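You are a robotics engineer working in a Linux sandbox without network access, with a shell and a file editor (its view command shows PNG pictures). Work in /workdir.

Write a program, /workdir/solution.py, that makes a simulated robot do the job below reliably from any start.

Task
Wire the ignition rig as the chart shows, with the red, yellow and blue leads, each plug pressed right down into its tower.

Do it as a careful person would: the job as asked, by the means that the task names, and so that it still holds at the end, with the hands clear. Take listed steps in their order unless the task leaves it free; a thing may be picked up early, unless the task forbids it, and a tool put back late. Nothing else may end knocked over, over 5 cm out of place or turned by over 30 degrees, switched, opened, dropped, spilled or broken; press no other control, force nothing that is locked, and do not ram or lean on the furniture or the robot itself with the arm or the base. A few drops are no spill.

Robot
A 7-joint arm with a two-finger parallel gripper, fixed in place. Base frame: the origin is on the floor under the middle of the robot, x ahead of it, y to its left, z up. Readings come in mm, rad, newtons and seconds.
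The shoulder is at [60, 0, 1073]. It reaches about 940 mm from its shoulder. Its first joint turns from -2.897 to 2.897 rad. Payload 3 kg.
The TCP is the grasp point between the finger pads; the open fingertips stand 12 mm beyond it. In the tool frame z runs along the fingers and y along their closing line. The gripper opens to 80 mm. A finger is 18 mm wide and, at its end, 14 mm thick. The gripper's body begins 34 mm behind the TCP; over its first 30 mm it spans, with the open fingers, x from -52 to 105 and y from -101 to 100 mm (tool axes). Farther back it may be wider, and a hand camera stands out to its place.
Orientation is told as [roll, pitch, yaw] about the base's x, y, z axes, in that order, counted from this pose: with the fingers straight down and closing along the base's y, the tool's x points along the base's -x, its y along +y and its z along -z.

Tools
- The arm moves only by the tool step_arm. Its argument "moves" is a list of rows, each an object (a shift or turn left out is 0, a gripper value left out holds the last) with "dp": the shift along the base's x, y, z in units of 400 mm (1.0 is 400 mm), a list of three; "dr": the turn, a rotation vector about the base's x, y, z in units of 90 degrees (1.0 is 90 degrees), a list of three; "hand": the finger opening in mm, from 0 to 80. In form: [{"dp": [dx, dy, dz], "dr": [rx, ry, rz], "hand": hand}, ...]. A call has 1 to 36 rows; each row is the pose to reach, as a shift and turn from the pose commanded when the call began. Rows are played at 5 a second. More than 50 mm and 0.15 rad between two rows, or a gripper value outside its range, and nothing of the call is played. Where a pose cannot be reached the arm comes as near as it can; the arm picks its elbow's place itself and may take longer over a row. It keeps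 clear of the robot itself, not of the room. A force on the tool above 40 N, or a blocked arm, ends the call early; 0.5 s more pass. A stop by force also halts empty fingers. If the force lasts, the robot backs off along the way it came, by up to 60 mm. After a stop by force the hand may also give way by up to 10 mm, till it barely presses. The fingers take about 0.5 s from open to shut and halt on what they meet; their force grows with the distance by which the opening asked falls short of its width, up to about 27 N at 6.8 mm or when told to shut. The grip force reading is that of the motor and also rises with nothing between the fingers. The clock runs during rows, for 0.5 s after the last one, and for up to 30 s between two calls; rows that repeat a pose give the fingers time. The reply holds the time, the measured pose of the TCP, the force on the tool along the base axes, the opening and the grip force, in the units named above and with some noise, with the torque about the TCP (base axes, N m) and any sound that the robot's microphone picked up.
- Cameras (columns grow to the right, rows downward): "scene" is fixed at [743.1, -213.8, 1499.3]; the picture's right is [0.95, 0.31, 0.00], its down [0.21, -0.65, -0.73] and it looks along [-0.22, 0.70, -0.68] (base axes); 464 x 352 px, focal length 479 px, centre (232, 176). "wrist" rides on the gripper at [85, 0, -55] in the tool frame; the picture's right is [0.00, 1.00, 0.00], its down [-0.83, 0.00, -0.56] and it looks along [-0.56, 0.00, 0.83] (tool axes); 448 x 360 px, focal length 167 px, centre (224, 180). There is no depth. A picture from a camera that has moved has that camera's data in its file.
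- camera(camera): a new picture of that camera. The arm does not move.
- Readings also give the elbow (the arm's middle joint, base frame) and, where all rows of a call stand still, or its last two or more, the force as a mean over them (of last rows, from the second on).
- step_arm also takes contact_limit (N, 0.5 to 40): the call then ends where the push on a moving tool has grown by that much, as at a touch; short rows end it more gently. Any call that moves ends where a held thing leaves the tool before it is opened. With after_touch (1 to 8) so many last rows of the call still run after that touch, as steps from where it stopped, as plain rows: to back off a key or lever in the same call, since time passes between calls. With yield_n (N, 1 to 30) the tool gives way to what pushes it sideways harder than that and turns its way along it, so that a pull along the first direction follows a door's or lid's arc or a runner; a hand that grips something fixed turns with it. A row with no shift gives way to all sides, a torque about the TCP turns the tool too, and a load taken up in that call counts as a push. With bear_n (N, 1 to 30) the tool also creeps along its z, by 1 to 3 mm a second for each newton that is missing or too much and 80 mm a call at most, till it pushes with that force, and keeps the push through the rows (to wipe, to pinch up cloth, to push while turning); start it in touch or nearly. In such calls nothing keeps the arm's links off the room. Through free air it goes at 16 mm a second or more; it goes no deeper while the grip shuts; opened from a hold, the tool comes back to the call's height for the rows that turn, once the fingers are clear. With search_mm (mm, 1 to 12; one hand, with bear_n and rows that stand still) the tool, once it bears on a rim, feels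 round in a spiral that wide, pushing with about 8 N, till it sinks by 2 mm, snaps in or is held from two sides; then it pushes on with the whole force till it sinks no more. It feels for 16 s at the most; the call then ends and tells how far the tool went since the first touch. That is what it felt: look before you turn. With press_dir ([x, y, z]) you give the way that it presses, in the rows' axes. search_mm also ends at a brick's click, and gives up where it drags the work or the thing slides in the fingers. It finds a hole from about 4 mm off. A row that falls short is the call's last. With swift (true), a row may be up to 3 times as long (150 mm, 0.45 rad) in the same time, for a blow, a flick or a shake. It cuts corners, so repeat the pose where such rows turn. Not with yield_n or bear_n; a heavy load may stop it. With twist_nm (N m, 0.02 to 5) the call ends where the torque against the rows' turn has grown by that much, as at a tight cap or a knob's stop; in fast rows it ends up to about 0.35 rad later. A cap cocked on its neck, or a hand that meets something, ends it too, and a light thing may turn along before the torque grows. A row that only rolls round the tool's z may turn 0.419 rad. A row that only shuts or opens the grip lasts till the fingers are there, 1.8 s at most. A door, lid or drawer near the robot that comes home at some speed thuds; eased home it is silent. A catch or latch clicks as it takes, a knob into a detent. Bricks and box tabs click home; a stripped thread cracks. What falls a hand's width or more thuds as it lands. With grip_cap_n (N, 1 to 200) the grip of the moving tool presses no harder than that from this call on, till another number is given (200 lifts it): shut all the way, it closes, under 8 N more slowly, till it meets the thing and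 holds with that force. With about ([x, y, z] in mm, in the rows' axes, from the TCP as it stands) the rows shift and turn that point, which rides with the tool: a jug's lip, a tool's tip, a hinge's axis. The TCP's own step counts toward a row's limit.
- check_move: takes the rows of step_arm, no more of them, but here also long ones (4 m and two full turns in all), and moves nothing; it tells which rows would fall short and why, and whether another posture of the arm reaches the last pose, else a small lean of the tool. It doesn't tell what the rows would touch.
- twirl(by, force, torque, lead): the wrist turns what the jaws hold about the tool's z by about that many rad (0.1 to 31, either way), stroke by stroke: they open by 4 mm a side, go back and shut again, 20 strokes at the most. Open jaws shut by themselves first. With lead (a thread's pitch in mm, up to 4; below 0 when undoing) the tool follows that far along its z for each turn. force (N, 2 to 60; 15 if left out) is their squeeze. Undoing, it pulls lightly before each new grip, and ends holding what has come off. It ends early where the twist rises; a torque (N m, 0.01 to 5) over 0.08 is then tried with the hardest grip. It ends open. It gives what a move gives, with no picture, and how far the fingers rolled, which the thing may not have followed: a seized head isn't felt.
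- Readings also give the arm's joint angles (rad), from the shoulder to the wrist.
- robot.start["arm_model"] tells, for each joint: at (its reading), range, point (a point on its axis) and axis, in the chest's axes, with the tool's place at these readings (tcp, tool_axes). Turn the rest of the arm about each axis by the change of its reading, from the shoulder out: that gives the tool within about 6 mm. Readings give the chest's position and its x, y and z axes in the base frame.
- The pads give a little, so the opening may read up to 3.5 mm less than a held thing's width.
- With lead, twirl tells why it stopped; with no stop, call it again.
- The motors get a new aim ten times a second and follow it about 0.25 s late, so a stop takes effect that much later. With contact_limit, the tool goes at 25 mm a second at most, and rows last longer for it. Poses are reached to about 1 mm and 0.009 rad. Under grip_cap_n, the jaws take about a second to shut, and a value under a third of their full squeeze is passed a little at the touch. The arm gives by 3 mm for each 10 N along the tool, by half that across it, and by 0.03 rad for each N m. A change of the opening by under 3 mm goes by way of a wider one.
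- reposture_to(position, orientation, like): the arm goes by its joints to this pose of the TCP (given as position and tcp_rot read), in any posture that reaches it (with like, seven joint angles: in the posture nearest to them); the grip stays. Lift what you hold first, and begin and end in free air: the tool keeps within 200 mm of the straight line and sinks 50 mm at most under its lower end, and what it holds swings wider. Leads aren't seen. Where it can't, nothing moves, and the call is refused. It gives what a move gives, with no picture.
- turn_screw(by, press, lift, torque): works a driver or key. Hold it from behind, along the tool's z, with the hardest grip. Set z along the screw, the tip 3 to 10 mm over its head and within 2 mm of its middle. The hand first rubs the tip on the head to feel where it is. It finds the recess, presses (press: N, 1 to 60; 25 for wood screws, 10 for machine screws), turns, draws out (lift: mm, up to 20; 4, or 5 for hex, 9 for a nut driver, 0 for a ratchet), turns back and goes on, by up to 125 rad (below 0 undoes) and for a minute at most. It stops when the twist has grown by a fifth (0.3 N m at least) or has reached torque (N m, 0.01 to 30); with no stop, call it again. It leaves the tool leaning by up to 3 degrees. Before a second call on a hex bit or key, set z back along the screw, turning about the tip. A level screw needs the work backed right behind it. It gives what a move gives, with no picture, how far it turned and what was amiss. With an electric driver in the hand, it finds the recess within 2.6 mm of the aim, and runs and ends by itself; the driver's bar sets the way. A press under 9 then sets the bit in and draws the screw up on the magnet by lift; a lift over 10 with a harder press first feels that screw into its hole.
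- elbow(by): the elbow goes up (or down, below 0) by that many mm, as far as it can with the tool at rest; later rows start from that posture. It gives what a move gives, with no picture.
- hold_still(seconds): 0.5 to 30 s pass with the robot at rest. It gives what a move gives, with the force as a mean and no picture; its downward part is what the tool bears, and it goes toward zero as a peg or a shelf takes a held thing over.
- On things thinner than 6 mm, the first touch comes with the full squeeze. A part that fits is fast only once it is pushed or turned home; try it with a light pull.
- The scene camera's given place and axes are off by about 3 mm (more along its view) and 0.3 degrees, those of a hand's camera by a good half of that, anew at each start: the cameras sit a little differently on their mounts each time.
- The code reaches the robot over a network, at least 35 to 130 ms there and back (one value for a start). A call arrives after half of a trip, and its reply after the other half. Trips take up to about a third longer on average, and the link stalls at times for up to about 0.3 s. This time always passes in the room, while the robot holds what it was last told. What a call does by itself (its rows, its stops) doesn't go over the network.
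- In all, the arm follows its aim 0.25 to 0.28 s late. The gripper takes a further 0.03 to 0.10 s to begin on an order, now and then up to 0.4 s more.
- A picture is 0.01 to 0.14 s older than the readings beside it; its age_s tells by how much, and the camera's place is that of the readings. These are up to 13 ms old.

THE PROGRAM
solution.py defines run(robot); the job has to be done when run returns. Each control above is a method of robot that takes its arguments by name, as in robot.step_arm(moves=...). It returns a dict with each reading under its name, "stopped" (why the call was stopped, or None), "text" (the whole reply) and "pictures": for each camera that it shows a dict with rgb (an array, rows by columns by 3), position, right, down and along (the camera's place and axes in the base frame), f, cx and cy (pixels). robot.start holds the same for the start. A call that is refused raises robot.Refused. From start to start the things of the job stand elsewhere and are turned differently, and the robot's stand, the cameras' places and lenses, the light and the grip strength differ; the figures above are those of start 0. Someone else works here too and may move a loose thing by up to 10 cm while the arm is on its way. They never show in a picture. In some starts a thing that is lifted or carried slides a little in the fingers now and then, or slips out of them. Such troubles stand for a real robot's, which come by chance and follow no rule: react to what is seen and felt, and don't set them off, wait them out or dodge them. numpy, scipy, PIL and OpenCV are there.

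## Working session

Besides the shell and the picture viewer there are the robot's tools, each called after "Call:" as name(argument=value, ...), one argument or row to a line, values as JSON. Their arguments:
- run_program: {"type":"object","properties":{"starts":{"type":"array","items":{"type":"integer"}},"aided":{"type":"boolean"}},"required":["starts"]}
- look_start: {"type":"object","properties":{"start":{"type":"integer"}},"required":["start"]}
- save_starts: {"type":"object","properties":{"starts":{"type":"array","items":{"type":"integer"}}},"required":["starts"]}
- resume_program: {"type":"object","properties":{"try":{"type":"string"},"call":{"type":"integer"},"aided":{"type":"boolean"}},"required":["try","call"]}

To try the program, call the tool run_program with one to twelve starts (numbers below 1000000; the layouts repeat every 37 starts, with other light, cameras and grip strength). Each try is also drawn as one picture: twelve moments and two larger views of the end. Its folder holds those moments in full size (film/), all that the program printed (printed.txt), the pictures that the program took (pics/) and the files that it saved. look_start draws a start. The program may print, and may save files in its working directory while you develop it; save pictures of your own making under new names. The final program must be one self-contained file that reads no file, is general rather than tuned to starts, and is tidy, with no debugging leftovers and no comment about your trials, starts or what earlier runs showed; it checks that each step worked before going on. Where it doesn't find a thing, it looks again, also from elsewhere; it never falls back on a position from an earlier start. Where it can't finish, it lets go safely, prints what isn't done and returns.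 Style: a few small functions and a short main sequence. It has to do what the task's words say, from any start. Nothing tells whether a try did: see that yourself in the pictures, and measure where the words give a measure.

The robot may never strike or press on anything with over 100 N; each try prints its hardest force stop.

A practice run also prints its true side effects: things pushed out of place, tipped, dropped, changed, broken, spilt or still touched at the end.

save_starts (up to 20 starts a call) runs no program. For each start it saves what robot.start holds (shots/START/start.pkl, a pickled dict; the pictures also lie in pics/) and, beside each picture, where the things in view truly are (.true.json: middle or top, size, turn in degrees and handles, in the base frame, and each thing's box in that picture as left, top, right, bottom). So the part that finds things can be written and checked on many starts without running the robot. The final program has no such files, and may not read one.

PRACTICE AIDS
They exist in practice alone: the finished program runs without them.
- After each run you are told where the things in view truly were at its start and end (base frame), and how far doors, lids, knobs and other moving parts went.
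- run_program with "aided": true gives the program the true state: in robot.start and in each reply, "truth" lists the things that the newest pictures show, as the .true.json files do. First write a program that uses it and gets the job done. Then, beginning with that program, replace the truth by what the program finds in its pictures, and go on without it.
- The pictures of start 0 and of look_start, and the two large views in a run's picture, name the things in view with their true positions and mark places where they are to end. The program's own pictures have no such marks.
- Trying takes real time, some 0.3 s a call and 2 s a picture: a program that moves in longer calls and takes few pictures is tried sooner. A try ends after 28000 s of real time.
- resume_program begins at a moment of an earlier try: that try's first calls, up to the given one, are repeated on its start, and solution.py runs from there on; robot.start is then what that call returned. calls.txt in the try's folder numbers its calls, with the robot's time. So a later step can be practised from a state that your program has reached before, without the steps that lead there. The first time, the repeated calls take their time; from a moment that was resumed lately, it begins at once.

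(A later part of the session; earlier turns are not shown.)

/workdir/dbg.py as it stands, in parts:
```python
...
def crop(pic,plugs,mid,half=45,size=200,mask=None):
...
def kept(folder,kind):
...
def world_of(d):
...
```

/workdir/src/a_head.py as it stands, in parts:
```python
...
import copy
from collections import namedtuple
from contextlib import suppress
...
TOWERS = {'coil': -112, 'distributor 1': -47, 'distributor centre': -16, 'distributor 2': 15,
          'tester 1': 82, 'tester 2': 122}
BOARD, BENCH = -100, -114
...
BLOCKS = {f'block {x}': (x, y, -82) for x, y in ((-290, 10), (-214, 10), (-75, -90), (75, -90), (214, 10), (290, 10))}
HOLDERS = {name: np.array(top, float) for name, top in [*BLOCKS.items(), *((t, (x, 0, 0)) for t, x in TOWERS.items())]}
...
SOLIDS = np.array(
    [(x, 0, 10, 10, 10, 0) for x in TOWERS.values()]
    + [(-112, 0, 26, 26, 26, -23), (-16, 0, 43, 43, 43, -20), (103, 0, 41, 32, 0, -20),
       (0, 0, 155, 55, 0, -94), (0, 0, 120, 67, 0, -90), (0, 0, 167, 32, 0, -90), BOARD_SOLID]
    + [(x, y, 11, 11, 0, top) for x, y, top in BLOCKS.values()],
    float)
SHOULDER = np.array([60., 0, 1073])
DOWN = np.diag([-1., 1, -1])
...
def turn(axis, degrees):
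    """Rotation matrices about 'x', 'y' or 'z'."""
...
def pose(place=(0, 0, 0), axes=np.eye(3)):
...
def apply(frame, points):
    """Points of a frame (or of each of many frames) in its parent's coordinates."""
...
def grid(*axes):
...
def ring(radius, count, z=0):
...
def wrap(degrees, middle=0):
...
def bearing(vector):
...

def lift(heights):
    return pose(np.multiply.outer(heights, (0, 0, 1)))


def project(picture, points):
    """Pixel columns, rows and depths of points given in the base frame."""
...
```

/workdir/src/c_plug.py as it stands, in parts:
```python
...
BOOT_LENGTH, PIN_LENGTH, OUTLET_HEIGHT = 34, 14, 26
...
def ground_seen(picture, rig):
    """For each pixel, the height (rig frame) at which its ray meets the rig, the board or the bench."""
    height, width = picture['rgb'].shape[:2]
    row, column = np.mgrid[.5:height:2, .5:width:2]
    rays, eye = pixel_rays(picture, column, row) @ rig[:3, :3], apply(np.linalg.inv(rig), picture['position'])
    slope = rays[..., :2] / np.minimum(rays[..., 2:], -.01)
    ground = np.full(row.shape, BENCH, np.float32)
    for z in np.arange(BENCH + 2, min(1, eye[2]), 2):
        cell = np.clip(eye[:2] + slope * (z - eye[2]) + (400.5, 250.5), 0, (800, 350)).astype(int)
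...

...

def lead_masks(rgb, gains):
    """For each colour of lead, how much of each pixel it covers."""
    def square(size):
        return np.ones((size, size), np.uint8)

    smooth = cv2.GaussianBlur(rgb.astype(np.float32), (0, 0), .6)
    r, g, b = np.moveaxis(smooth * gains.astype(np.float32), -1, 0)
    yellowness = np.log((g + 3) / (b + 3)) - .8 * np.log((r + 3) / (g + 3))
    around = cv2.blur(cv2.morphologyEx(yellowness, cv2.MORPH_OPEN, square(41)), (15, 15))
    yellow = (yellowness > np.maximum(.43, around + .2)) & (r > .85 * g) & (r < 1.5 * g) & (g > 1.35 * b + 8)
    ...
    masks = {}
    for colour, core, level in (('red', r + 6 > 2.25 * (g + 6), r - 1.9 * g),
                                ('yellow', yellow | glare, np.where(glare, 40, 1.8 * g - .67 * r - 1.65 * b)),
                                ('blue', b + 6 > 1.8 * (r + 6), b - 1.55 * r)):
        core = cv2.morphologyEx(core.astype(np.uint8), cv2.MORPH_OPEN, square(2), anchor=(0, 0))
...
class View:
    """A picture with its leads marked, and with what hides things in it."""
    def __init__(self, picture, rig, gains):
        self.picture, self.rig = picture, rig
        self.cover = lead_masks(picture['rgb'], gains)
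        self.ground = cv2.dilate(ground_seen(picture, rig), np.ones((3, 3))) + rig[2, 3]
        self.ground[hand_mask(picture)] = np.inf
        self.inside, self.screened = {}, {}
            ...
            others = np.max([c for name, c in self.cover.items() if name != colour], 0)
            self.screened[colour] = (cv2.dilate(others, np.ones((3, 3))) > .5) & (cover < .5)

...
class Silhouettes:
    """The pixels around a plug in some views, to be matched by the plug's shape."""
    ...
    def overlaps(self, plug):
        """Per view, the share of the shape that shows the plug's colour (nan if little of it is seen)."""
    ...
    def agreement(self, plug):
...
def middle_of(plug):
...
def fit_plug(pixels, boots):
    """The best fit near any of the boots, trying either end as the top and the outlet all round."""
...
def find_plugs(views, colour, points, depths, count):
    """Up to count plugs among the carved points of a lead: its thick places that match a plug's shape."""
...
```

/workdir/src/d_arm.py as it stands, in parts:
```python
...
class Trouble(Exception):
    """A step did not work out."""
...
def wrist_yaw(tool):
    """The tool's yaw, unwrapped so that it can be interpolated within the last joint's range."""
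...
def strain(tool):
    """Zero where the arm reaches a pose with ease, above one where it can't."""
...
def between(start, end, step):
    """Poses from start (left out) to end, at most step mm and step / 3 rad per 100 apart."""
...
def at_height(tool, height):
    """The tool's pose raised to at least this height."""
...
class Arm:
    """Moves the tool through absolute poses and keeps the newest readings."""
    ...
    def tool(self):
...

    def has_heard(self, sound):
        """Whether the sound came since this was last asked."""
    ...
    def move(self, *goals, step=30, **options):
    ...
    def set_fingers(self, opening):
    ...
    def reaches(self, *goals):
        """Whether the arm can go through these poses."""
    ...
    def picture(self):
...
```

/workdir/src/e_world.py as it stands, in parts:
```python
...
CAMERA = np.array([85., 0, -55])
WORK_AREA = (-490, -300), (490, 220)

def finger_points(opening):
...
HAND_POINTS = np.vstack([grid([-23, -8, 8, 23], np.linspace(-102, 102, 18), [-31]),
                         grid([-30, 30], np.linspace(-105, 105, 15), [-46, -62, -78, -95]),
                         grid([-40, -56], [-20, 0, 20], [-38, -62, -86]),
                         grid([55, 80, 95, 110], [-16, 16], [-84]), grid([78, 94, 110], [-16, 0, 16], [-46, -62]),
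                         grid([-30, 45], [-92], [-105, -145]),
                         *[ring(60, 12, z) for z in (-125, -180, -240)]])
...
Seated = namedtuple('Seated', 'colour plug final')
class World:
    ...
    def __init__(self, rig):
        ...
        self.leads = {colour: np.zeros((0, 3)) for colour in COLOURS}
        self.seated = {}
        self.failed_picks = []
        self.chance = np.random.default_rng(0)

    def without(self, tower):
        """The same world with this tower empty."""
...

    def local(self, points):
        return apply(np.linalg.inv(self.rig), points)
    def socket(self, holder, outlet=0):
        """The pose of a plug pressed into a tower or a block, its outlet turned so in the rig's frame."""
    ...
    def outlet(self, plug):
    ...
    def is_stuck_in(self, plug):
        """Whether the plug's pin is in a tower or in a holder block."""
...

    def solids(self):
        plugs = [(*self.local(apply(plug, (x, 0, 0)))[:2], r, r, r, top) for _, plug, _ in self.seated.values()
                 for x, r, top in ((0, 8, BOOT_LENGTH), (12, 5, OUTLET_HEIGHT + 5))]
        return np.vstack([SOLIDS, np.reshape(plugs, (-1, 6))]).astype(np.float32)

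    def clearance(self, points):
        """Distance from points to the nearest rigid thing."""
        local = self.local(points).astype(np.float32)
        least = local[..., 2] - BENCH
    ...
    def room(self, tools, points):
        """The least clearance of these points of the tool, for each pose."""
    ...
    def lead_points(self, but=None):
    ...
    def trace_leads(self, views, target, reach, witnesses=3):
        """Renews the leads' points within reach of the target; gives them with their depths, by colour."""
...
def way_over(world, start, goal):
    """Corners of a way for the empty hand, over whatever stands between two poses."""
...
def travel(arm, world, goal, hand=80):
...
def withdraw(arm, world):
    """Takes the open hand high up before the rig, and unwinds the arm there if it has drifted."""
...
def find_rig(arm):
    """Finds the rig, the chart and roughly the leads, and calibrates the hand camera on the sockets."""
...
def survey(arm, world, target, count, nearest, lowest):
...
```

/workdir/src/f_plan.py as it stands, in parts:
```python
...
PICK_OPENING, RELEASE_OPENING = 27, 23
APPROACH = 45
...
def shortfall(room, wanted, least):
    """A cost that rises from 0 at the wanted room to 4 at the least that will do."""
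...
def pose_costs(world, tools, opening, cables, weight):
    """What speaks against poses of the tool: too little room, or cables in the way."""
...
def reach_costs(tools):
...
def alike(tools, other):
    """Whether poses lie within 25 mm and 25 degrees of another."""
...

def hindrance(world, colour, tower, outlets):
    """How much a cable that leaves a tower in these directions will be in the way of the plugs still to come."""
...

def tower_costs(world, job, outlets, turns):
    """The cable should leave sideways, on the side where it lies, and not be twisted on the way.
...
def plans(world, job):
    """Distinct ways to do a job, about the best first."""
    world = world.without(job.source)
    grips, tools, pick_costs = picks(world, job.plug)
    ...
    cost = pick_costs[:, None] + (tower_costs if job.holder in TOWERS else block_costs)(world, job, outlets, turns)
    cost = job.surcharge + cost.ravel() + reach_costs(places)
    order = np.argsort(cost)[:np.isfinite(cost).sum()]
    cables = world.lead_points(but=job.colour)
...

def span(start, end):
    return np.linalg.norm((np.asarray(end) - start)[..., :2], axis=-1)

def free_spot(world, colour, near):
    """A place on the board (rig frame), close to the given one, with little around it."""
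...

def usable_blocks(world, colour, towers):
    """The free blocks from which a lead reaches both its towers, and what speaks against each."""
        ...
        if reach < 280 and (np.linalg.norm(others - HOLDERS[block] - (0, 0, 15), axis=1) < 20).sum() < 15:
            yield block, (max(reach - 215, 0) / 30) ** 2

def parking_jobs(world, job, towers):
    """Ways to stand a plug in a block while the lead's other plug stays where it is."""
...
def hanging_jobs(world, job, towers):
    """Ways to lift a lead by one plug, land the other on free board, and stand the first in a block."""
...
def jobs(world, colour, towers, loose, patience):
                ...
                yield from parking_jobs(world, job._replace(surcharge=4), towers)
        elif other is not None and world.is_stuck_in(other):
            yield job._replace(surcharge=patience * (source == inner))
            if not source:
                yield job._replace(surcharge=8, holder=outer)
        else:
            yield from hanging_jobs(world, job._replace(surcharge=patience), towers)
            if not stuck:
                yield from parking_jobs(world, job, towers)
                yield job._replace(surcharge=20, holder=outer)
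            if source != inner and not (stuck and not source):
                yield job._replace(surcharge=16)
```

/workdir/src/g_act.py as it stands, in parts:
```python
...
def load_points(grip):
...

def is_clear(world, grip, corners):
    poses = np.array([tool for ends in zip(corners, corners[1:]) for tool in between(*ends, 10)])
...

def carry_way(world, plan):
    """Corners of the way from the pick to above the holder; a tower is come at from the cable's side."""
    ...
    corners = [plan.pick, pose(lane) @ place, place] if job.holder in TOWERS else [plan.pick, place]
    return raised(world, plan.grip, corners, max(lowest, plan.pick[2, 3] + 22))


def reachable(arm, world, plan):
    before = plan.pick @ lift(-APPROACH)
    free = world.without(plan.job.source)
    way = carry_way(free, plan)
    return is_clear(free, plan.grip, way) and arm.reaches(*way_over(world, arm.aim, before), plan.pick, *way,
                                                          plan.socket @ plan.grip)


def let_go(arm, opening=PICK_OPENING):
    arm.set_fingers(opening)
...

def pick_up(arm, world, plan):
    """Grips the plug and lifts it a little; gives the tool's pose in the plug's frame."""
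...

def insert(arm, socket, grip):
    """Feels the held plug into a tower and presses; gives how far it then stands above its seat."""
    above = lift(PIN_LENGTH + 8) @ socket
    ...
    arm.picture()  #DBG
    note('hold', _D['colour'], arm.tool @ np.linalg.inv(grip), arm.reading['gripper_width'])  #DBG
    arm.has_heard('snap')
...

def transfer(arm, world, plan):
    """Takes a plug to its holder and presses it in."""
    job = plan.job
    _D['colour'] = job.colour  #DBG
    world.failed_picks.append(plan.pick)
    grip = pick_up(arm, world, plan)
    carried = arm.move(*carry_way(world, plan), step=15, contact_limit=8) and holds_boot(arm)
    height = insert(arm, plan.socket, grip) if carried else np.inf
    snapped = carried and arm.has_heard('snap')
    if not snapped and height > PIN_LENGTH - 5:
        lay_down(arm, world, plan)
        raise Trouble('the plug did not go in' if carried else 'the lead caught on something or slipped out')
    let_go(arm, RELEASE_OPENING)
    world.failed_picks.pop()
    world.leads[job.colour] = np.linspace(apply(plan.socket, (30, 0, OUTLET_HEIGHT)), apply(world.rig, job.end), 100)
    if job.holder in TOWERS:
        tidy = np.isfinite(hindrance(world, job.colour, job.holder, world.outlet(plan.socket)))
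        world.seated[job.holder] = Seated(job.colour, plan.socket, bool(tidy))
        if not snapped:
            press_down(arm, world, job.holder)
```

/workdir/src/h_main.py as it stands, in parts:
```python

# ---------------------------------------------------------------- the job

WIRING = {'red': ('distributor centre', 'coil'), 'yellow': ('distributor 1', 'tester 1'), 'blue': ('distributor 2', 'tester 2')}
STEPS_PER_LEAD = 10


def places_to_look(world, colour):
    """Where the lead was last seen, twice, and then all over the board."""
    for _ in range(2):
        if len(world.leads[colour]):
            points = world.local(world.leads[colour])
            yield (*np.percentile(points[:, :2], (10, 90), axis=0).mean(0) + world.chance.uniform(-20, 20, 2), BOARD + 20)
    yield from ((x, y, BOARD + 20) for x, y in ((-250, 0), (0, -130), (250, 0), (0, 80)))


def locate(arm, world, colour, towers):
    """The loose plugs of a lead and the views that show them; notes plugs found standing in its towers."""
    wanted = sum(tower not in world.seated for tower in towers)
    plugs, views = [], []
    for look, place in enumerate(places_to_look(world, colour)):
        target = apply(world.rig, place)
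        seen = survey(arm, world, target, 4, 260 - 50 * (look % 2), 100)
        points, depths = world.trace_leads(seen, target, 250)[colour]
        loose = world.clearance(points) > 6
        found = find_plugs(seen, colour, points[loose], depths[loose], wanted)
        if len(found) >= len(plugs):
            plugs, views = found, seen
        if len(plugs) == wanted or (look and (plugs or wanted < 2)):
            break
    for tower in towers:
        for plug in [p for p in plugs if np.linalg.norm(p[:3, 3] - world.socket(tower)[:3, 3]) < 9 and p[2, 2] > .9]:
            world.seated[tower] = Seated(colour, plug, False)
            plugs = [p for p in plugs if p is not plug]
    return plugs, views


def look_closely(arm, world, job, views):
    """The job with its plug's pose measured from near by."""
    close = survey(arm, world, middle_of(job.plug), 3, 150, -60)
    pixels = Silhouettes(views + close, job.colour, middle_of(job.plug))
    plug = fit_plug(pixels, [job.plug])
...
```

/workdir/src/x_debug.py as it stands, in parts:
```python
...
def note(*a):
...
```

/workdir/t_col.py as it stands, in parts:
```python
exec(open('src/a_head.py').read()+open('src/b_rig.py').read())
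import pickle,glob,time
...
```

View /workdir/v/a.png

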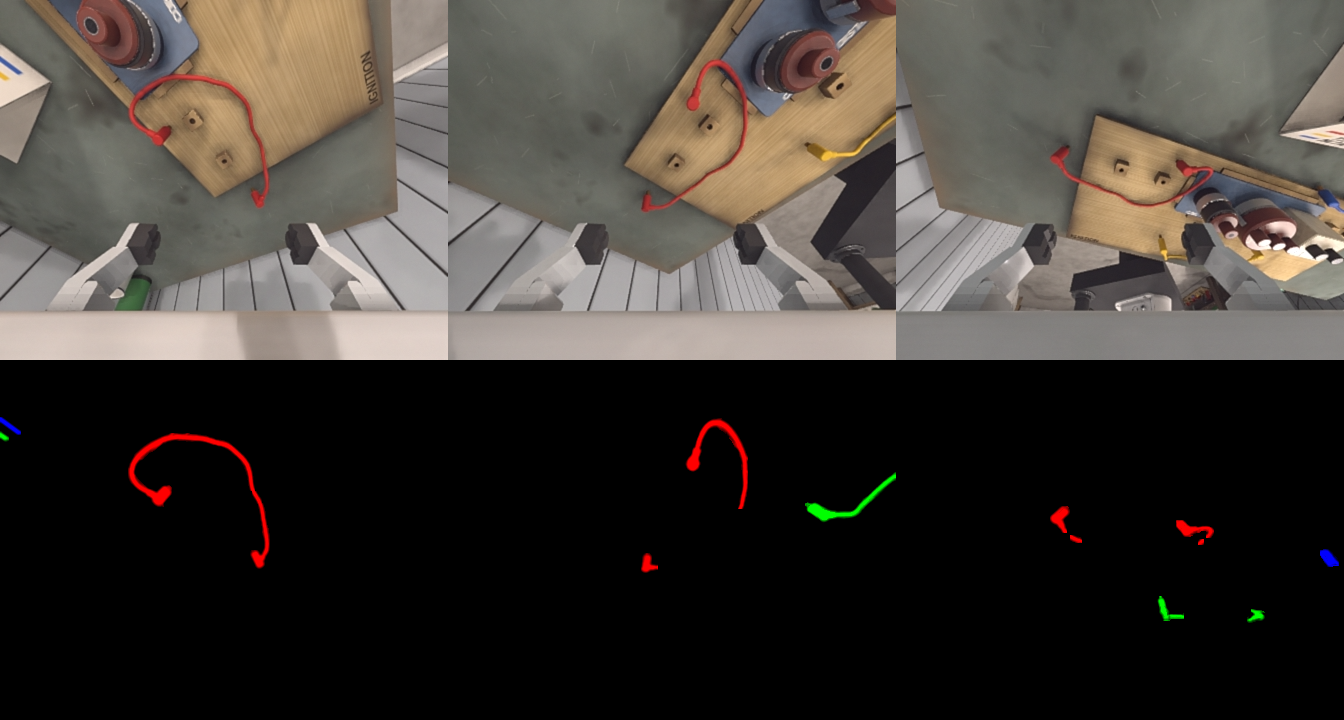

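```bash
cd /workdir; cp -r src src_old2; python3 - <<'E'
import re
def sub(f,a,b,n=1):
    s=open('src/'+f).read(); assert s.count(a)>=1,(f,a); open('src/'+f,'w').write(s.replace(a,b,n))
# ---- colours
sub('c_plug.py','''    """For each pixel, the height (rig frame) at which its ray meets the rig, the board or the bench."""''',
'''    """For each pixel, the height (rig frame) at which its ray meets the rig, the board or the bench.

    Towards the chart it is lower than the bench.
    """''')
sub('c_plug.py','''    ground = np.full(row.shape, BENCH, np.float32)
    for z in''','''    ground = np.where(eye[1] + slope[..., 1] * (BENCH - eye[2]) < 130, BENCH, BENCH - 1).astype(np.float32)
    for z in''')
sub('c_plug.py','''def lead_masks(rgb, gains):
    """For each colour of lead, how much of each pixel it covers."""
    def square(size):
        return np.ones((size, size), np.uint8)

''','''def square(size):
    return np.ones((size, size), np.uint8)


def lead_masks(rgb, gains, plain):
    """For each colour of lead, how much of each pixel it covers; before a plain ground, less colour will do."""
''')
sub('c_plug.py',"r + 6 > 2.25 * (g + 6)","r + 6 > np.where(plain, 1.75, 2.2) * (g + 6)")
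sub('c_plug.py',"b + 6 > 1.8 * (r + 6)","b + 6 > np.where(plain, 1.4, 1.68) * (r + 6)")
sub('c_plug.py','''        self.cover = lead_masks(picture['rgb'], gains)
        self.ground = cv2.dilate(ground_seen(picture, rig), np.ones((3, 3))) + rig[2, 3]
''','''        ground = ground_seen(picture, rig)
        plain = (ground >= BENCH) & (cv2.dilate(ground, square(9)) <= BOARD)
        self.cover = lead_masks(picture['rgb'], gains, plain)
        self.ground = cv2.dilate(ground, square(3)) + rig[2, 3]
''')
sub('c_plug.py',"cv2.dilate(others, np.ones((3, 3)))","cv2.dilate(others, square(3))")
E
cat > t_find.py <<'E'
# compare plug finding on the surveys of a run: t_find.py RUN part
from t_sat import *
import time
from multiprocessing import Pool
def one(a):
    run,k,d,tr=a
    W=world_of(d['world']); P=sorted(c for c in pics_by_call(run) if c<=k)[-4:]
    V=[View(p,W.rig,W.gains) for p in views_of(run,P)]; col=d['colour']
    T=[t for t in tr if t['name']==col+' plug' and W.local(np.array(t['centre']))[2]<-30]
    if not T: return ''
    target=np.mean([t['centre'] for t in T],0)
    pts,dep=W.trace_leads(V,target,250)[col]; loose=W.clearance(pts)>6
    F=find_plugs(V,col,pts[loose],dep[loose],len(T))
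    e=[cmp(f,tr,col) for f in F]
    return (run[-7:],k,len(T),len(F),len(W.leads[col]),[(round(np.linalg.norm(x[0]),1),x[1],x[2]) for x in e])
if __name__=='__main__':
    A=[(run,*x) for run in sorted(glob.glob(f'runs/{sys.argv[1]}_*')) for x in kept(run,'state')[::4]]
    R=[r for r in Pool(2).map(one,A,1) if r]
    pickle.dump(R,open(sys.argv[2],'wb'))
    E=np.array([x for r in R for x in r[5]]); print('wanted',sum(r[2] for r in R),'found',len(E),'pos',np.percentile(E[:,0],[50,80,95]),'yaw',np.percentile(abs(E[:,1]),[50,80,95]),'tilt',np.percentile(abs(E[:,2]),[50,80,95]),'points',np.percentile([r[4] for r in R],[5,25,50]))
    print([r[:4] for r in R if r[2]!=r[3]],[(r[:2],x) for r in R for x in r[5] if x[0]>3.5 or abs(x[1])>25])
E
export OMP_NUM_THREADS=1 OPENBLAS_NUM_THREADS=1; time python3 t_find.py 014 f_new.pkl; mv src src_new; cp -r src_old2 src; python3 t_find.py 014 f_old.pkl; rm -r src; mv src_new src
```

```text
wanted 57 found 57 pos [1.3  1.88 2.5 ] yaw [1.  2.  4.2] tilt [1.  2.  3.2] points [351.6  479.75 615.5 ]
[] []
wanted 57 found 56 pos [1.3 1.9 2.3] yaw [1. 2. 3.] tilt [1.   2.   3.25] points [268.15 353.75 389.  ]
[('_start3', 375, 2, 1)] []
real	0m54.002s
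user	1m36.721s
sys	0m4.607s
```

```bash
cd /workdir; python3 - <<'E'
def sub(f,a,b,n=1):
    s=open('src/'+f).read(); assert s.count(a)>=1,(f,a); open('src/'+f,'w').write(s.replace(a,b,n))
def cut(f,a,b,new):
    s=open('src/'+f).read(); i=s.index(a); j=s.index(b,i) if b else len(s); open('src/'+f,'w').write(s[:i]+new+s[j:])
# ---- arm
sub('d_arm.py','''    def has_heard(''','''    def is_at(self, goal):
        return span(self.tool[:3, 3], goal[:3, 3], 3) < 4 and abs(self.tool[:3, :3] - goal[:3, :3]).max() < .04

    def has_heard(''')
sub('a_head.py','''def lift(heights):''','''def span(start, end, axes=2):
    """The distance between points, seen from above unless all three axes are asked for."""
    return np.linalg.norm(np.asarray(end)[..., :axes] - np.asarray(start)[..., :axes], axis=-1)


def lift(heights):''')
cut('f_plan.py','def span(','def free_spot','')
# ---- world
sub('e_world.py','(490, 220)','(490, 175)')
sub('e_world.py','''        self.seated = {}
''','''        self.seated, self.parked = {}, []
''')
cut('e_world.py','    def without(','    def local(','''    def during(self, job):
        """The same world with the job's plug in the hand."""
        world = copy.copy(self)
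        world.seated = {name: seated for name, seated in self.seated.items() if name != job.source}
        world.parked = [plug for plug in self.parked if span(plug[:3, 3], job.plug[:3, 3]) > 10]
        return world

''')
cut('e_world.py','    def solids(','    def clearance(','''    def solids(self):
        """The rig's solids, and those of the plugs that stand in it with the stiff ends of their cables."""
        plugs = [(*self.local(apply(plug, (x, 0, 0)))[:2], r, r, r, self.local(apply(plug, (x, 0, top)))[2])
                 for plug in [seated.plug for seated in self.seated.values()] + self.parked
                 for x, r, top in ((0, 8, BOOT_LENGTH), (12, 5, OUTLET_HEIGHT + 5), (21, 3, OUTLET_HEIGHT + 3))]
        return np.vstack([SOLIDS, np.reshape(plugs, (-1, 6))]).astype(np.float32)

''')
# ---- plan
cut('f_plan.py','def hindrance(','def tower_costs(','''def cable_gap(world, tower, outlets):
    """How near a cable that leaves a tower in these directions comes to the towers still empty."""
    free = [HOLDERS[name] - HOLDERS[tower] for name in TOWERS if name != tower and name not in world.seated]
    cable = (turn('z', outlets) @ (1, 0, 0))[..., None, None, :] * np.arange(15, 80, 5)[:, None, None]
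    return span(cable, np.reshape(free, (-1, 3))).min((-1, -2), initial=np.inf)


def hindrance(world, colour, tower, outlets):
    """How much such a cable will be in the way of the plugs still to come; it is not to cross the row."""
    gap = cable_gap(world, tower, outlets)
    for name, other in world.seated.items():
        if name != tower and other.colour == colour and other.final:
            gap = np.where((wrap(outlets) * world.outlet(other.plug) < 0) & np.isfinite(gap), 0, gap)
    return 4 * shortfall(gap, 31, 19)


''')
sub('f_plan.py','world = world.without(job.source)','world = world.during(job)')
sub('f_plan.py','''    cost = job.surcharge + cost.ravel() + reach_costs(places)
''','''    cost += shortfall(world.room(sockets, grid([12, 20, 28], [0], [OUTLET_HEIGHT])), 9, 4)
    cost = job.surcharge + cost.ravel() + reach_costs(places)
''')
sub('f_plan.py','''            yield block, (max(reach - 215, 0) / 30) ** 2''','''            yield block, (max(reach - 215, 0) / 30) ** 2 + 2 * (abs(HOLDERS[block][0]) < 100)''')
cut('f_plan.py','        elif other is not None and world.is_stuck_in(other):',None,'''        elif other is not None and world.is_stuck_in(other):
            if source != inner or not world.seated[source].final:
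                yield job
            if not source:
                yield job._replace(surcharge=8, holder=outer)
        else:
            yield from hanging_jobs(world, job._replace(surcharge=patience + 10 * (source == inner)), towers)
            if not stuck:
                yield from parking_jobs(world, job, towers)
                yield job._replace(surcharge=20, holder=outer)
            if source != inner and not (stuck and not source):
                yield job._replace(surcharge=16)


def straight_pieces(points):
    """Middles and directions of the pieces where a lead's points run in a thin line."""
    for point in points[::len(points) // 150 + 1]:
        piece = points[span(point, points, 3) < 13]
        if len(piece) > 7:
            spread, axes = np.linalg.eigh(np.cov(piece.T))
            if spread[2] > 25 and spread[1] < 8:
                yield piece.mean(0), axes[:, 2]


def cable_picks(world, colour, near):
    """Poses of the tool that take hold of a lead's cable not far from a point, the best first."""
    cables, options = world.lead_points(), []
    lean, yaw, back = grid([-30, -15, 0, 15, 30], [0, 180], [0, 5, 10.5]).T
    for middle, along in straight_pieces(world.leads[colour]):
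        tools = pose(middle, turn('z', bearing(along) + yaw) @ turn('y', lean) @ DOWN) @ lift(-back)
        others = cables[np.linalg.norm(np.cross(cables - middle, along), axis=1) > 7]
        cost = (pose_costs(world, tools, RELEASE_OPENING, others, .2) + reach_costs(tools) + .1 * back
                + ((span(middle, near, 3) - 45) / 30) ** 2 + 6 * abs(tools[:, :3, 2] @ along) ** 2
                + sum(8 * alike(tools, failed) for failed in world.failed_picks))
        if np.isfinite(cost.min()) and span(middle, near, 3) > 25:
            options.append((cost.min() + world.chance.uniform(0, 3), tools[cost.argmin()]))
    return [tool for _, tool in sorted(options, key=lambda option: option[0])]
''')
# ---- act
cut('g_act.py','def is_clear(','def carry_way(','''def is_clear(world, load, corners):
    poses = np.array([tool for ends in zip(corners, corners[1:]) for tool in between(*ends, 10)])
    return world.room(poses, HAND_POINTS).min() > 12 and world.room(poses, load).min() > 8


def raised(world, load, tools, lowest):
    """The poses, raised until the hand can carry its load between them."""
    for height in lowest + np.arange(0, 250, 10):
        corners = [at_height(tool, height) for tool in tools]
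        if is_clear(world, load, corners):
            break
    return corners


def lowered(world, load, tool):
    """The pose, lowered until the hand or its load nearly touches."""
    tools = lift(-np.arange(0, 400, 2)) @ tool
    return tools[max(np.argmax(world.room(tools, np.vstack([HAND_POINTS, load])) < 3) - 1, 0)]


''')
sub('g_act.py','raised(world, plan.grip, corners,','raised(world, load_points(plan.grip), corners,')
cut('g_act.py','def reachable(','def let_go(','''def reachable(arm, world, plan):
    way = carry_way(world.during(plan.job), plan)
    return (is_clear(world.during(plan.job), load_points(plan.grip), way)
            and arm.reaches(*way_over(world, arm.aim, plan.pick @ lift(-APPROACH)), plan.pick, *way, plan.socket @ plan.grip))


''')
cut('g_act.py','def pick_up(','def insert(','''def approach(arm, world, pick, opening):
    world.failed_picks.append(pick)
    travel(arm, world, pick @ lift(-APPROACH), opening)
    if not arm.is_at(pick @ lift(-APPROACH)):
        raise Trouble('the arm fell short of the lead')


def grasp(arm, pick):
    """Goes on from the approach to the pick and shuts the fingers."""
    arm.move(pick @ lift(-25), step=10, contact_limit=8)
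    arm.move(pick, step=5, contact_limit=8)
    if not arm.is_at(pick):
        note('touch', (np.linalg.inv(pick) @ arm.tool)[:3, 3].round(1))  #DBG
        let_go(arm)
        raise Trouble('the fingers met something beside the lead')
    arm.set_fingers(0)
    note('shut', arm.reading['gripper_width'], (np.linalg.inv(pick) @ arm.tool)[:3, 3].round(1))  #DBG


def pick_up(arm, world, plan):
    """Grips the plug and lifts it a little; gives the tool's pose in the plug's frame."""
    job = plan.job
    approach(arm, world, plan.pick, PICK_OPENING)
    pixels = Silhouettes([View(arm.picture(), world.rig, world.gains)], job.colour, middle_of(job.plug))
    note('pre', job.colour, job.plug, round(pixels.agreement(job.plug), 2))  #DBG
    if pixels.agreement(job.plug) < .65:
        raise Trouble('the plug is not where it was seen')
    grasp(arm, plan.pick)
    grip = plan.grip @ pose((np.linalg.inv(plan.pick) @ arm.tool)[:3, 3] * (1, 0, 1))
    if holds_boot(arm):
        lifted = arm.move(lift(22) @ arm.aim, step=4, contact_limit=28 if world.is_stuck_in(job.plug) else 10)
        world.seated, world.parked = world.during(job).seated, world.during(job).parked
        arm.has_heard('pop')
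        if lifted and holds_boot(arm):
            return grip
    let_go(arm)
    raise Trouble('the plug did not come with the fingers')


def lay_down(arm, world, plan):
    """Puts the held plug on a free place of the board nearby, upright if the hand has room for that."""
    load, spot = load_points(plan.grip), free_spot(world, plan.job.colour, world.local(arm.tool[:3, 3]))
    low = min((lowered(world, load, pose(apply(world.rig, spot + (0, 0, 150)), tool[:3, :3])) for tool in (arm.aim, plan.pick)),
              key=lambda tool: middle_of(tool @ np.linalg.inv(plan.grip))[2] - 30 * (tool @ np.linalg.inv(plan.grip))[2, 2])
    if holds_boot(arm):
        arm.move(*raised(world, load, [arm.aim, low], arm.aim[2, 3]), low, step=15, contact_limit=8)
    let_go(arm)


def is_in_hole(arm):
    """Whether the held plug meets a wall to both sides."""
    middle = arm.aim
    free = [arm.move(middle @ pose((0, side, 0)), step=1.5, contact_limit=4) for side in (4.5, -4.5)]
    note('wiggle', free)  #DBG
    arm.move(middle, step=3)
    return not any(free)


''')
sub('g_act.py','''    """Feels the held plug into a tower and presses; gives how far it then stands above its seat."""''','''    """Feels the held plug into a holder and presses; gives how far it then stands above its seat."""''')
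sub('g_act.py','''    note('hold',''','''    keep('hand', dict(plug=arm.tool @ np.linalg.inv(grip), tool=arm.tool, opening=arm.reading['gripper_width']))  #DBG
    note('hold',''')
cut('g_act.py','def transfer(',None,'''def transfer(arm, world, plan):
    """Takes a plug to its holder and presses it in."""
    job = plan.job
    _D['colour'] = job.colour  #DBG
    grip = pick_up(arm, world, plan)
    carried = arm.move(*carry_way(world, plan), step=15, contact_limit=8) and holds_boot(arm)
    height = insert(arm, plan.socket, grip) if carried else np.inf
    snapped = carried and arm.has_heard('snap')
    if not snapped and (height > PIN_LENGTH - 4 or not is_in_hole(arm)):
        lay_down(arm, world, plan)
        raise Trouble('the plug did not go in' if carried else 'the lead caught on something or slipped out')
    let_go(arm, RELEASE_OPENING)
    world.failed_picks.pop()
    world.leads[job.colour] = np.linspace(apply(plan.socket, (30, 0, OUTLET_HEIGHT)), apply(world.rig, job.end), 100)
    if job.holder in TOWERS:
        tidy = np.isfinite(hindrance(world, job.colour, job.holder, world.outlet(plan.socket)))
        world.seated[job.holder] = Seated(job.colour, plan.socket, bool(tidy))
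        if not snapped:
            press_down(arm, world, job.holder)


def clearing_way(world, colour, pick, loose_end, other_end):
    """Corners of a way that lays a cable's loose end (base frame) on free board, pointing away from its other end."""
    spot = free_spot(world, colour, world.local(other_end) + world.chance.uniform(-150, 150, 3))
    place = apply(world.rig, spot + (0, 0, 30))
    swing = wrap(bearing(place - other_end) - bearing(loose_end - pick[:3, 3])) + world.chance.uniform(-50, 50)
    yaw = wrist_yaw(pick) + swing - bearing(place - SHOULDER) - 45
    goal = pose(place, turn('z', np.clip(yaw, -125, 125) + bearing(place - SHOULDER) + 45) @ DOWN)
    dangle = min(span(pick[:3, 3], loose_end, 3), 100)
    load = np.vstack([finger_points(6), ring(dangle / 2, 8, dangle), (0, 0, dangle + 20)])
    return [*raised(world, load, [pick, goal], pick[2, 3] + 30), goal]


def pull_clear(arm, world, colour, loose_end, other_end):
    """Takes the cable near an end that can't be gripped and lays it on free board; false if it finds no way."""
    world.trace_leads(survey(arm, world, loose_end, 5, 190, -30), loose_end, 150)
    for pick in cable_picks(world, colour, loose_end)[:10]:
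        way = clearing_way(world, colour, pick, loose_end, other_end)
        if arm.reaches(*way_over(world, arm.aim, pick @ lift(-APPROACH)), pick, *way):
            note('clear', colour, 'end', world.local(loose_end).round(), 'way', [world.local(t[:3, 3]).round() for t in (pick, *way[1:])], 'turn', round(wrist_yaw(way[-1]) - wrist_yaw(pick)))  #DBG
            approach(arm, world, pick, RELEASE_OPENING)
            grasp(arm, pick)
            if 1 < arm.reading['gripper_width'] < 10:
                if not arm.move(*way, step=15, contact_limit=12):
                    arm.move(lowered(world, finger_points(PICK_OPENING), arm.aim), step=15, contact_limit=4)
                world.leads[colour] = np.linspace(arm.tool[:3, 3], other_end, 100)
            let_go(arm)
            return True
    return False
''')
open('src/h_main.py','w').write('''

# ---------------------------------------------------------------- the job

WIRING = {'red': ('distributor centre', 'coil'),
          'yellow': ('distributor 1', 'tester 1'),
          'blue': ('distributor 2', 'tester 2')}
STEPS_IN_A_ROW, STEPS_PER_LEAD = 15, 30


def farthest(points, start):
    return points[span(start, points).argmax()]


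def places_to_look(world, colour):
    """The middle of where the lead was last seen, its two ends, and then all over the board."""
    for part in range(3):
        lead = world.local(world.leads[colour])
        if len(lead):
            middle = np.percentile(lead, (10, 90), axis=0).mean(0)
            yield (middle, farthest(lead, middle), farthest(lead, farthest(lead, middle)))[part][:2], 210 if part else 260
    yield from ((place, 260) for place in ((-250, 0), (0, -130), (250, 0), (0, 80)))


def locate(arm, world, colour, towers):
    """The loose plugs of a lead and the views that show them; notes plugs found standing in its towers."""
    wanted = sum(tower not in world.seated for tower in towers)
    plugs, views, world.parked = [], [], []
    for look, (place, distance) in enumerate(places_to_look(world, colour)):
        target = apply(world.rig, (*place + world.chance.uniform(-20, 20, 2), BOARD + 20))
        views += (seen := survey(arm, world, target, 4, distance, 100))
        points, depths = world.trace_leads(seen, target, 250)[colour]
        new = (world.clearance(points) > 6) & np.all([span(points, middle_of(p), 3) > 22 for p in plugs], 0)
        plugs += find_plugs(seen, colour, points[new], depths[new], wanted - len(plugs))
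        if len(plugs) == wanted or (look >= 2 and len(world.leads[colour]) > 150):
            break
    for tower in towers:
        for plug in [p for p in plugs if span(p[:3, 3], world.socket(tower)[:3, 3], 3) < 9 and p[2, 2] > .9]:
            world.seated[tower] = Seated(colour, plug, False)
            plugs = [p for p in plugs if p is not plug]
    world.parked = [plug for plug in plugs if world.is_stuck_in(plug) and plug[2, 2] > .9]
    return plugs, views


def carry_out(arm, world, best, views):
    """Measures the plug of a plan from near by and does its job; false if the arm finds no way."""
    job = best.job
    target = middle_of(job.plug)
    nearest = sorted(views, key=lambda view: span(view.picture['position'], target, 3))[:4]
    pixels = Silhouettes(nearest + survey(arm, world, target, 3, 150, -60), job.colour, target)
    plug = fit_plug(pixels, [job.plug])
    note('close', job.colour, plug, pixels.overlaps(plug).round(2))  #DBG
    if pixels.agreement(plug) < .8:
        raise Trouble('the plug is not where it was seen')
    for plan in islice(plans(world, job._replace(plug=plug)), 20):
        if plan.cost < best.cost + 15 and reachable(arm, world, plan):
            note('plan', describe(world, plan))  #DBG
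            transfer(arm, world, plan)
            return True
    return False


def free_an_end(arm, world, colour, towers, loose):
    """Moves one of a lead's ends that are not yet in a holder to free board; false if there is no way."""
    held = [middle_of(world.seated[tower].plug) for tower in towers if tower in world.seated]
    ends = [middle_of(plug) for plug in sorted(loose, key=lambda plug: world.is_stuck_in(plug) + world.chance.random())]
    while len(ends + held) < 2 and len(world.leads[colour]):
        ends.insert(0, farthest(world.leads[colour], (ends + held + [world.rig[:3, 3]])[0]))
    return len(held) < 2 == len(ends + held) and pull_clear(arm, world, colour, *ends, *held)


def advance(arm, world, colour, step):
    """Does the most promising job for a lead; the longer it has taken, the more variously it is tried."""
    towers = WIRING[colour]
    loose, views = locate(arm, world, colour, towers)
    keep('state', dict(world=world.__dict__, loose=loose, colour=colour))  #DBG
    patience, last_resort = (28, 42) + world.chance.uniform(0, 2 * step, 2)
    options = [plan for job in jobs(world, colour, towers, loose, patience) for plan in islice(plans(world, job), 1)]
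    note('options', [plan.job.holder.replace('distributor ', 'd').replace('tester ', 't').replace('block ', 'b') + ('H' if plan.job.hang else '') + f':{plan.cost:.0f}' for plan in sorted(options, key=lambda p: p.cost)[:5]], round(last_resort), len(loose))  #DBG
    for plan in sorted(options + [None], key=lambda plan: plan.cost if plan else last_resort):
        if carry_out(arm, world, plan, views) if plan else free_an_end(arm, world, colour, towers, loose):
            return
    raise Trouble(f'the {colour} lead can not be taken')


def inspect(arm, world):
    """Looks how the seated plugs stand, and presses on those that may have come up."""
    views = survey(arm, world, world.rig[:3, 3], 4, 200, 90)
    world.trace_leads(views, world.rig[:3, 3], 170)
    popped = arm.has_heard('pop')
    for tower, (colour, plug, final) in list(world.seated.items()):
        pixels = Silhouettes(views, colour, middle_of(plug))
        seen = fit_plug(pixels, [plug])
        note('inspect', colour, seen, round(pixels.agreement(seen), 2), (middle_of(seen) - middle_of(plug)).round(1))  #DBG
        in_place = pixels.agreement(seen) > .8 and span(middle_of(seen), middle_of(plug), 3) < 3.5
        if in_place:
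            final = final and cable_gap(world, tower, world.outlet(seen)) > 17
            world.seated[tower] = Seated(colour, world.socket(tower, world.outlet(seen)), final)
        if popped or not in_place:
            press_down(arm, world, tower)


def open_towers(world, towers):
    return [tower for tower in towers if tower not in world.seated or not world.seated[tower].final]


def wire(arm, world):
    """Works on the leads in turn, the distributor's centre first, till all plugs are in or it is no use."""
    steps = dict.fromkeys(WIRING, 0)
    while True:
        try:
            withdraw(arm, world)
            if world.seated:
                inspect(arm, world)
            left = [c for c in WIRING if open_towers(world, WIRING[c]) and steps[c] < STEPS_PER_LEAD]
            if not left:
                return
            if _D['clock'] > 2400:  #DBG
                return  #DBG
            colour = min(left, key=lambda c: steps[c] // STEPS_IN_A_ROW)
            steps[colour] += 1
            advance(arm, world, colour, steps[colour] - 1)
        except Trouble as trouble:
            note('TROUBLE', trouble)  #DBG


def run(robot):
    robot = watched(robot)  #DBG
    arm = Arm(robot)
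    world = find_rig(arm)
    wire(arm, world)
    withdraw(arm, world)
    for tower in open_towers(world, TOWERS):
        print(f'Not done: the plug for {tower} is not seated.')
    finish(world)  #DBG
''')
E
grep -n 'without(' src/*.py; ./build.sh; cat t_jobs.py
```

```text
1453 solution.py
from dbg import *
import sys,time
run=sys.argv[1]
for s in sys.argv[2:]:
    s,_,n=s.partition(':')
    done=set()
    for k,d,tr in kept(f'runs/{run}_start{s}','state'):
        c=d['colour']
        if (n and k!=int(n)) or (not n and c in done): continue
        done.add(c); W=world_of(d['world']); t=time.time()
        print(s,k,c,[(W.local(middle_of(p)).round().tolist(),round(np.degrees(np.arccos(p[2,2])))) for p in d['loose']])
        P=[(next(plans(W,j),None),j) for j in jobs(W,c,WIRING[c],d['loose'],28)]
        for p,j in sorted(P,key=lambda p:p[0].cost if p[0] else 999)[:3]: print('    ',describe(W,p) if p else ('none',j.holder))
        print('     ',len(P),'jobs',round(time.time()-t),'s')
```

```bash
cd /workdir; python3 - <<'E'
def sub(f,a,b,n=1):
    s=open('src/'+f).read(); assert s.count(a)>=1,(f,a); open('src/'+f,'w').write(s.replace(a,b,n))
sub('h_main.py','''    while True:
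        try:
            withdraw''','''    for _ in range(STEPS_PER_LEAD * len(WIRING) + 10):
        try:
            withdraw''')
sub('e_world.py','self.failed_picks = []','self.failed_picks = deque(maxlen=8)')
sub('a_head.py','import namedtuple','import deque, namedtuple')
E
./build.sh; cat > t_clear.py <<'E'
from dbg import *
import time
for s,n in ((8,386),(8,473),(24,165),(24,205),(3,323),(3,585),(1,226),(22,348)):
    k,d,tr=[x for x in kept(f'runs/014_start{s}','state') if x[0]==n][0]; W=world_of(d['world']); c=d['colour']
    W.parked=[p for p in d['loose'] if W.is_stuck_in(p) and p[2,2]>.9]
    t=time.time(); O=[p for j in jobs(W,c,WIRING[c],d['loose'],28) for p in islice(plans(W,j),1)]
    print(s,n,c,[(p.job.source,p.job.holder,p.job.hang is not None,round(p.cost)) for p in sorted(O,key=lambda p:p.cost)[:3]],round(time.time()-t))
    ends=[middle_of(p) for p in sorted(d['loose'],key=W.is_stuck_in)]+[middle_of(W.seated[t].plug) for t in WIRING[c] if t in W.seated]
    t=time.time(); P=cable_picks(W,c,ends[0])
    print('   ',[W.local(e).round() for e in ends],len(P),round(time.time()-t))
    for p in P[:2]:
        way=clearing_way(W,c,p,ends[0],ends[-1]); print('      ',[W.local(q[:3,3]).round() for q in [p]+way],round(p[2,2],2),round(wrist_yaw(way[-1])-wrist_yaw(p)),strain(np.array(way)).round(1))
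E
python3 t_clear.py
```

```text
1453 solution.py
8 386 blue [('tester 2', 'distributor 2', False, 17), ('tester 2', 'block 214', True, 32), ('tester 2', 'block 290', True, 36)] 8
    [array([ 7., 11., 24.]), array([122.,   0.,  17.])] 11 0
       [array([-19., -77.,  27.]), array([-19., -77., 107.]), array([  -5., -150.,  107.]), array([  -5., -150.,  -55.])] -0.87 111 [0. 0. 0.]
       [array([-22., -70.,  31.]), array([-22., -70., 121.]), array([250., -75., 121.]), array([250., -75., -55.])] -0.97 -124 [0. 0. 0.]
8 473 blue [] 6
    [array([ 51., -91., -88.]), array([ 14., -73., -86.])] 0 0
24 165 red [('distributor centre', 'block -214', True, 43), ('distributor centre', 'block -290', True, 47), ('distributor centre', 'block 75', True, 48)] 4
    [array([-171.,  -45.,  -92.]), array([-16.,   0.,  17.])] 12 0
       [array([-18., -38.,  -5.]), array([-18., -38., 145.]), array([250., -75., 145.]), array([250., -75., -55.])] -0.97 187 [0. 0. 0.]
       [array([-18., -38.,  -5.]), array([-18., -38., 125.]), array([-170., -150.,  125.]), array([-170., -150.,  -55.])] -0.87 91 [0. 0. 0.]
24 205 red [(None, 'block -214', True, 41), (None, 'block -290', True, 42), (None, 'block 75', True, 48)] 3
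    [array([-257., -165.,  -92.]), array([-216.,   10.,  -66.])] 0 0
3 323 blue [('tester 2', 'distributor 2', False, 23), ('tester 2', 'block 214', True, 38), ('tester 2', 'block 290', True, 41)] 16
    [array([ 51., -35., -82.]), array([122.,   0.,  17.])] 6 0
       [array([117., -17.,  21.]), array([117., -17., 161.]), array([250., -75., 161.]), array([250., -75., -55.])] -0.87 156 [0. 0. 0.]
       [array([122.,  57.,  25.]), array([122.,  57., 145.]), array([250., -75., 145.]), array([250., -75., -55.])] -1.0 84 [0. 0. 0.]
3 585 blue [] 4
    [array([ 64., -70., -72.]), array([-37., -48., -60.])] 2 0
       [array([135., -72., -63.]), array([135., -72.,  97.]), array([-245.,  -90.,   97.]), array([-245.,  -90.,  -55.])] -0.87 -27 [0. 0. 0.]
       [array([135., -72., -63.]), array([135., -72.,  77.]), array([-140., -150.,   77.]), array([-140., -150.,  -55.])] -0.87 39 [0. 0. 0.]
1 226 yellow [] 1
    [array([-78., -91., -64.]), array([-47.,   0.,  17.])] 58 1
       [array([ -70., -116.,  -34.]), array([ -70., -116.,   16.]), array([ 145., -150.,   16.]), array([ 145., -150.,  -55.])] -0.87 -124 [0. 0. 0.]
       [array([ -66., -134.,  -47.]), array([ -66., -134.,   23.]), array([  10., -150.,   23.]), array([  10., -150.,  -55.])] -0.87 -99 [0. 0. 0.]
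22 348 blue [(None, 'block 214', True, 36), (None, 'block 290', True, 38), (None, 'block 75', True, 40)] 9
    [array([152.,  62., -87.]), array([ 73., -90., -64.])] 1 0
       [array([152.,  91., -42.]), array([152.,  91.,  28.]), array([250., -75.,  28.]), array([250., -75., -55.])] -0.97 138 [0. 0. 0.]
```

```bash
cd /workdir; python3 - <<'E'
def sub(f,a,b,n=1):
    s=open('src/'+f).read(); assert s.count(a)>=1,(f,a); open('src/'+f,'w').write(s.replace(a,b,n))
def cut(f,a,b,new):
    s=open('src/'+f).read(); i=s.index(a); j=s.index(b,i) if b else len(s); open('src/'+f,'w').write(s[:i]+new+s[j:])
cut('f_plan.py','def free_spot(','def usable_blocks(','''def free_spot(world, colour, near, reach=0):
    """A place on the board (rig frame) with little around it, not much farther than reach from the given one."""
    spots = grid(np.arange(-290, 291, 15), np.arange(-150, -70, 15), [BOARD + 15])
    others = world.local(world.lead_points(but=colour))
    things = np.vstack([others[others[:, 2] < -40], *BLOCKS.values(), grid(np.arange(-160, 161, 20), [-60], [BOARD])])
    room = cKDTree(things[:, :2]).query(spots[:, :2])[0] + world.chance.uniform(0, 15, len(spots))
    return spots[(np.minimum(room, 90) - (.35 + .01 * reach) * np.maximum(span(spots, near) - reach, 0)).argmax()]


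''')
sub('g_act.py',"world.local(other_end) + world.chance.uniform(-150, 150, 3))","world.local(other_end), 190)")
sub('f_plan.py',"[0, 5, 10.5]","[0, 5, 9.5, 11]")
sub('f_plan.py',"""    for middle, along in straight_pieces(world.leads[colour]):
""","""    for middle, along in straight_pieces(world.leads[colour]):
        if not 25 < span(middle, near, 3) < 140:
            continue
""")
sub('f_plan.py',"if np.isfinite(cost.min()) and span(middle, near, 3) > 25:","if np.isfinite(cost.min()):")
E
cat > t_clear.py <<'E'
from t_sat import *
import time
ims=[]
for s,n in ((8,386),(8,473),(24,165),(24,205),(3,323),(3,585),(1,226),(22,348)):
    run=f'runs/014_start{s}'
    k,d,tr=[x for x in kept(run,'state') if x[0]==n][0]; W=world_of(d['world']); c=d['colour']
    ends=[middle_of(p) for p in sorted(d['loose'],key=W.is_stuck_in)]+[middle_of(W.seated[t].plug) for t in WIRING[c] if t in W.seated]
    V=[View(p,W.rig,W.gains) for p in views_of(run,sorted(c for c in pics_by_call(run) if c<=k)[-4:])]
    W.trace_leads(V,ends[0],150)
    t=time.time(); P=cable_picks(W,c,ends[0]); S=list(straight_pieces(W.leads[c]))
    print(s,n,[W.local(e).round() for e in ends],len(W.leads[c]),len(S),len(P),round(time.time()-t))
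    for p in P[:1]:
        way=clearing_way(W,c,p,ends[0],ends[-1]); print('      ',[W.local(q[:3,3]).round() for q in [p]+way],round(p[2,2],2),round(wrist_yaw(way[-1])-wrist_yaw(p)),strain(np.array(way)).round(1))
    p=V[1].picture; mid=ends[0]; im=crop(p,[],mid,130,330); u,v,dd=project(p,mid); h=130*p['f']/dd
    def dot(X,col,r):
        for a,b in zip(*project(p,np.array(X).reshape(-1,3))[:2]): cv2.circle(im,(int((a-u+h)*165/h),int((b-v+h)*165/h)),r,col,-1)
    dot(W.leads[c],(255,255,255),0); dot([m for m,a in S],(0,255,0),1); dot([q[:3,3] for q in P],(255,0,255),2); ims.append(im)
G(ims,4,'v/a.png')
E
python3 t_clear.py
```

```text
8 386 [array([ 7., 11., 24.]), array([122.,   0.,  17.])] 552 16 15 0
       [array([-18., -78.,  26.]), array([-18., -78., 116.]), array([  10., -150.,  116.]), array([  10., -150.,  -55.])] -0.87 111 [0. 0. 0.]
8 473 [array([ 51., -91., -88.]), array([ 14., -73., -86.])] 447 17 17 0
       [array([   2., -114.,  -66.]), array([   2., -114.,    4.]), array([-155., -150.,    4.]), array([-155., -150.,  -55.])] -0.87 130 [0. 0. 0.]
24 165 [array([-171.,  -45.,  -92.]), array([-16.,   0.,  17.])] 276 63 33 0
       [array([-163.,  -77.,  -46.]), array([-163.,  -77.,   -6.]), array([-155., -135.,   -6.]), array([-155., -135.,  -55.])] -0.97 114 [0. 0. 0.]
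24 205 [array([-257., -165.,  -92.]), array([-216.,   10.,  -66.])] 472 24 23 0
       [array([-222., -153.,  -53.]), array([-222., -153.,  -13.]), array([-290., -150.,  -13.]), array([-290., -150.,  -55.])] -1.0 24 [0. 0. 0.]
3 323 [array([ 51., -35., -82.]), array([122.,   0.,  17.])] 697 9 6 0
       [array([148., -38.,   3.]), array([148., -38., 153.]), array([ 145., -150.,  153.]), array([ 145., -150.,  -55.])] -0.87 98 [0. 0. 0.]
3 585 [array([ 64., -70., -72.]), array([-37., -48., -60.])] 647 18 4 0
       [array([144., -54., -50.]), array([144., -54., 120.]), array([-200., -135.,  120.]), array([-200., -135.,  -55.])] -0.87 -15 [0. 0. 0.]
1 226 [array([-78., -91., -64.]), array([-47.,   0.,  17.])] 366 56 56 1
       [array([-73., -97., -24.]), array([-73., -97.,   6.]), array([-155., -150.,    6.]), array([-155., -150.,  -55.])] -0.97 71 [0. 0. 0.]
22 348 [array([152.,  62., -87.]), array([ 73., -90., -64.])] 937 2 0 0
```

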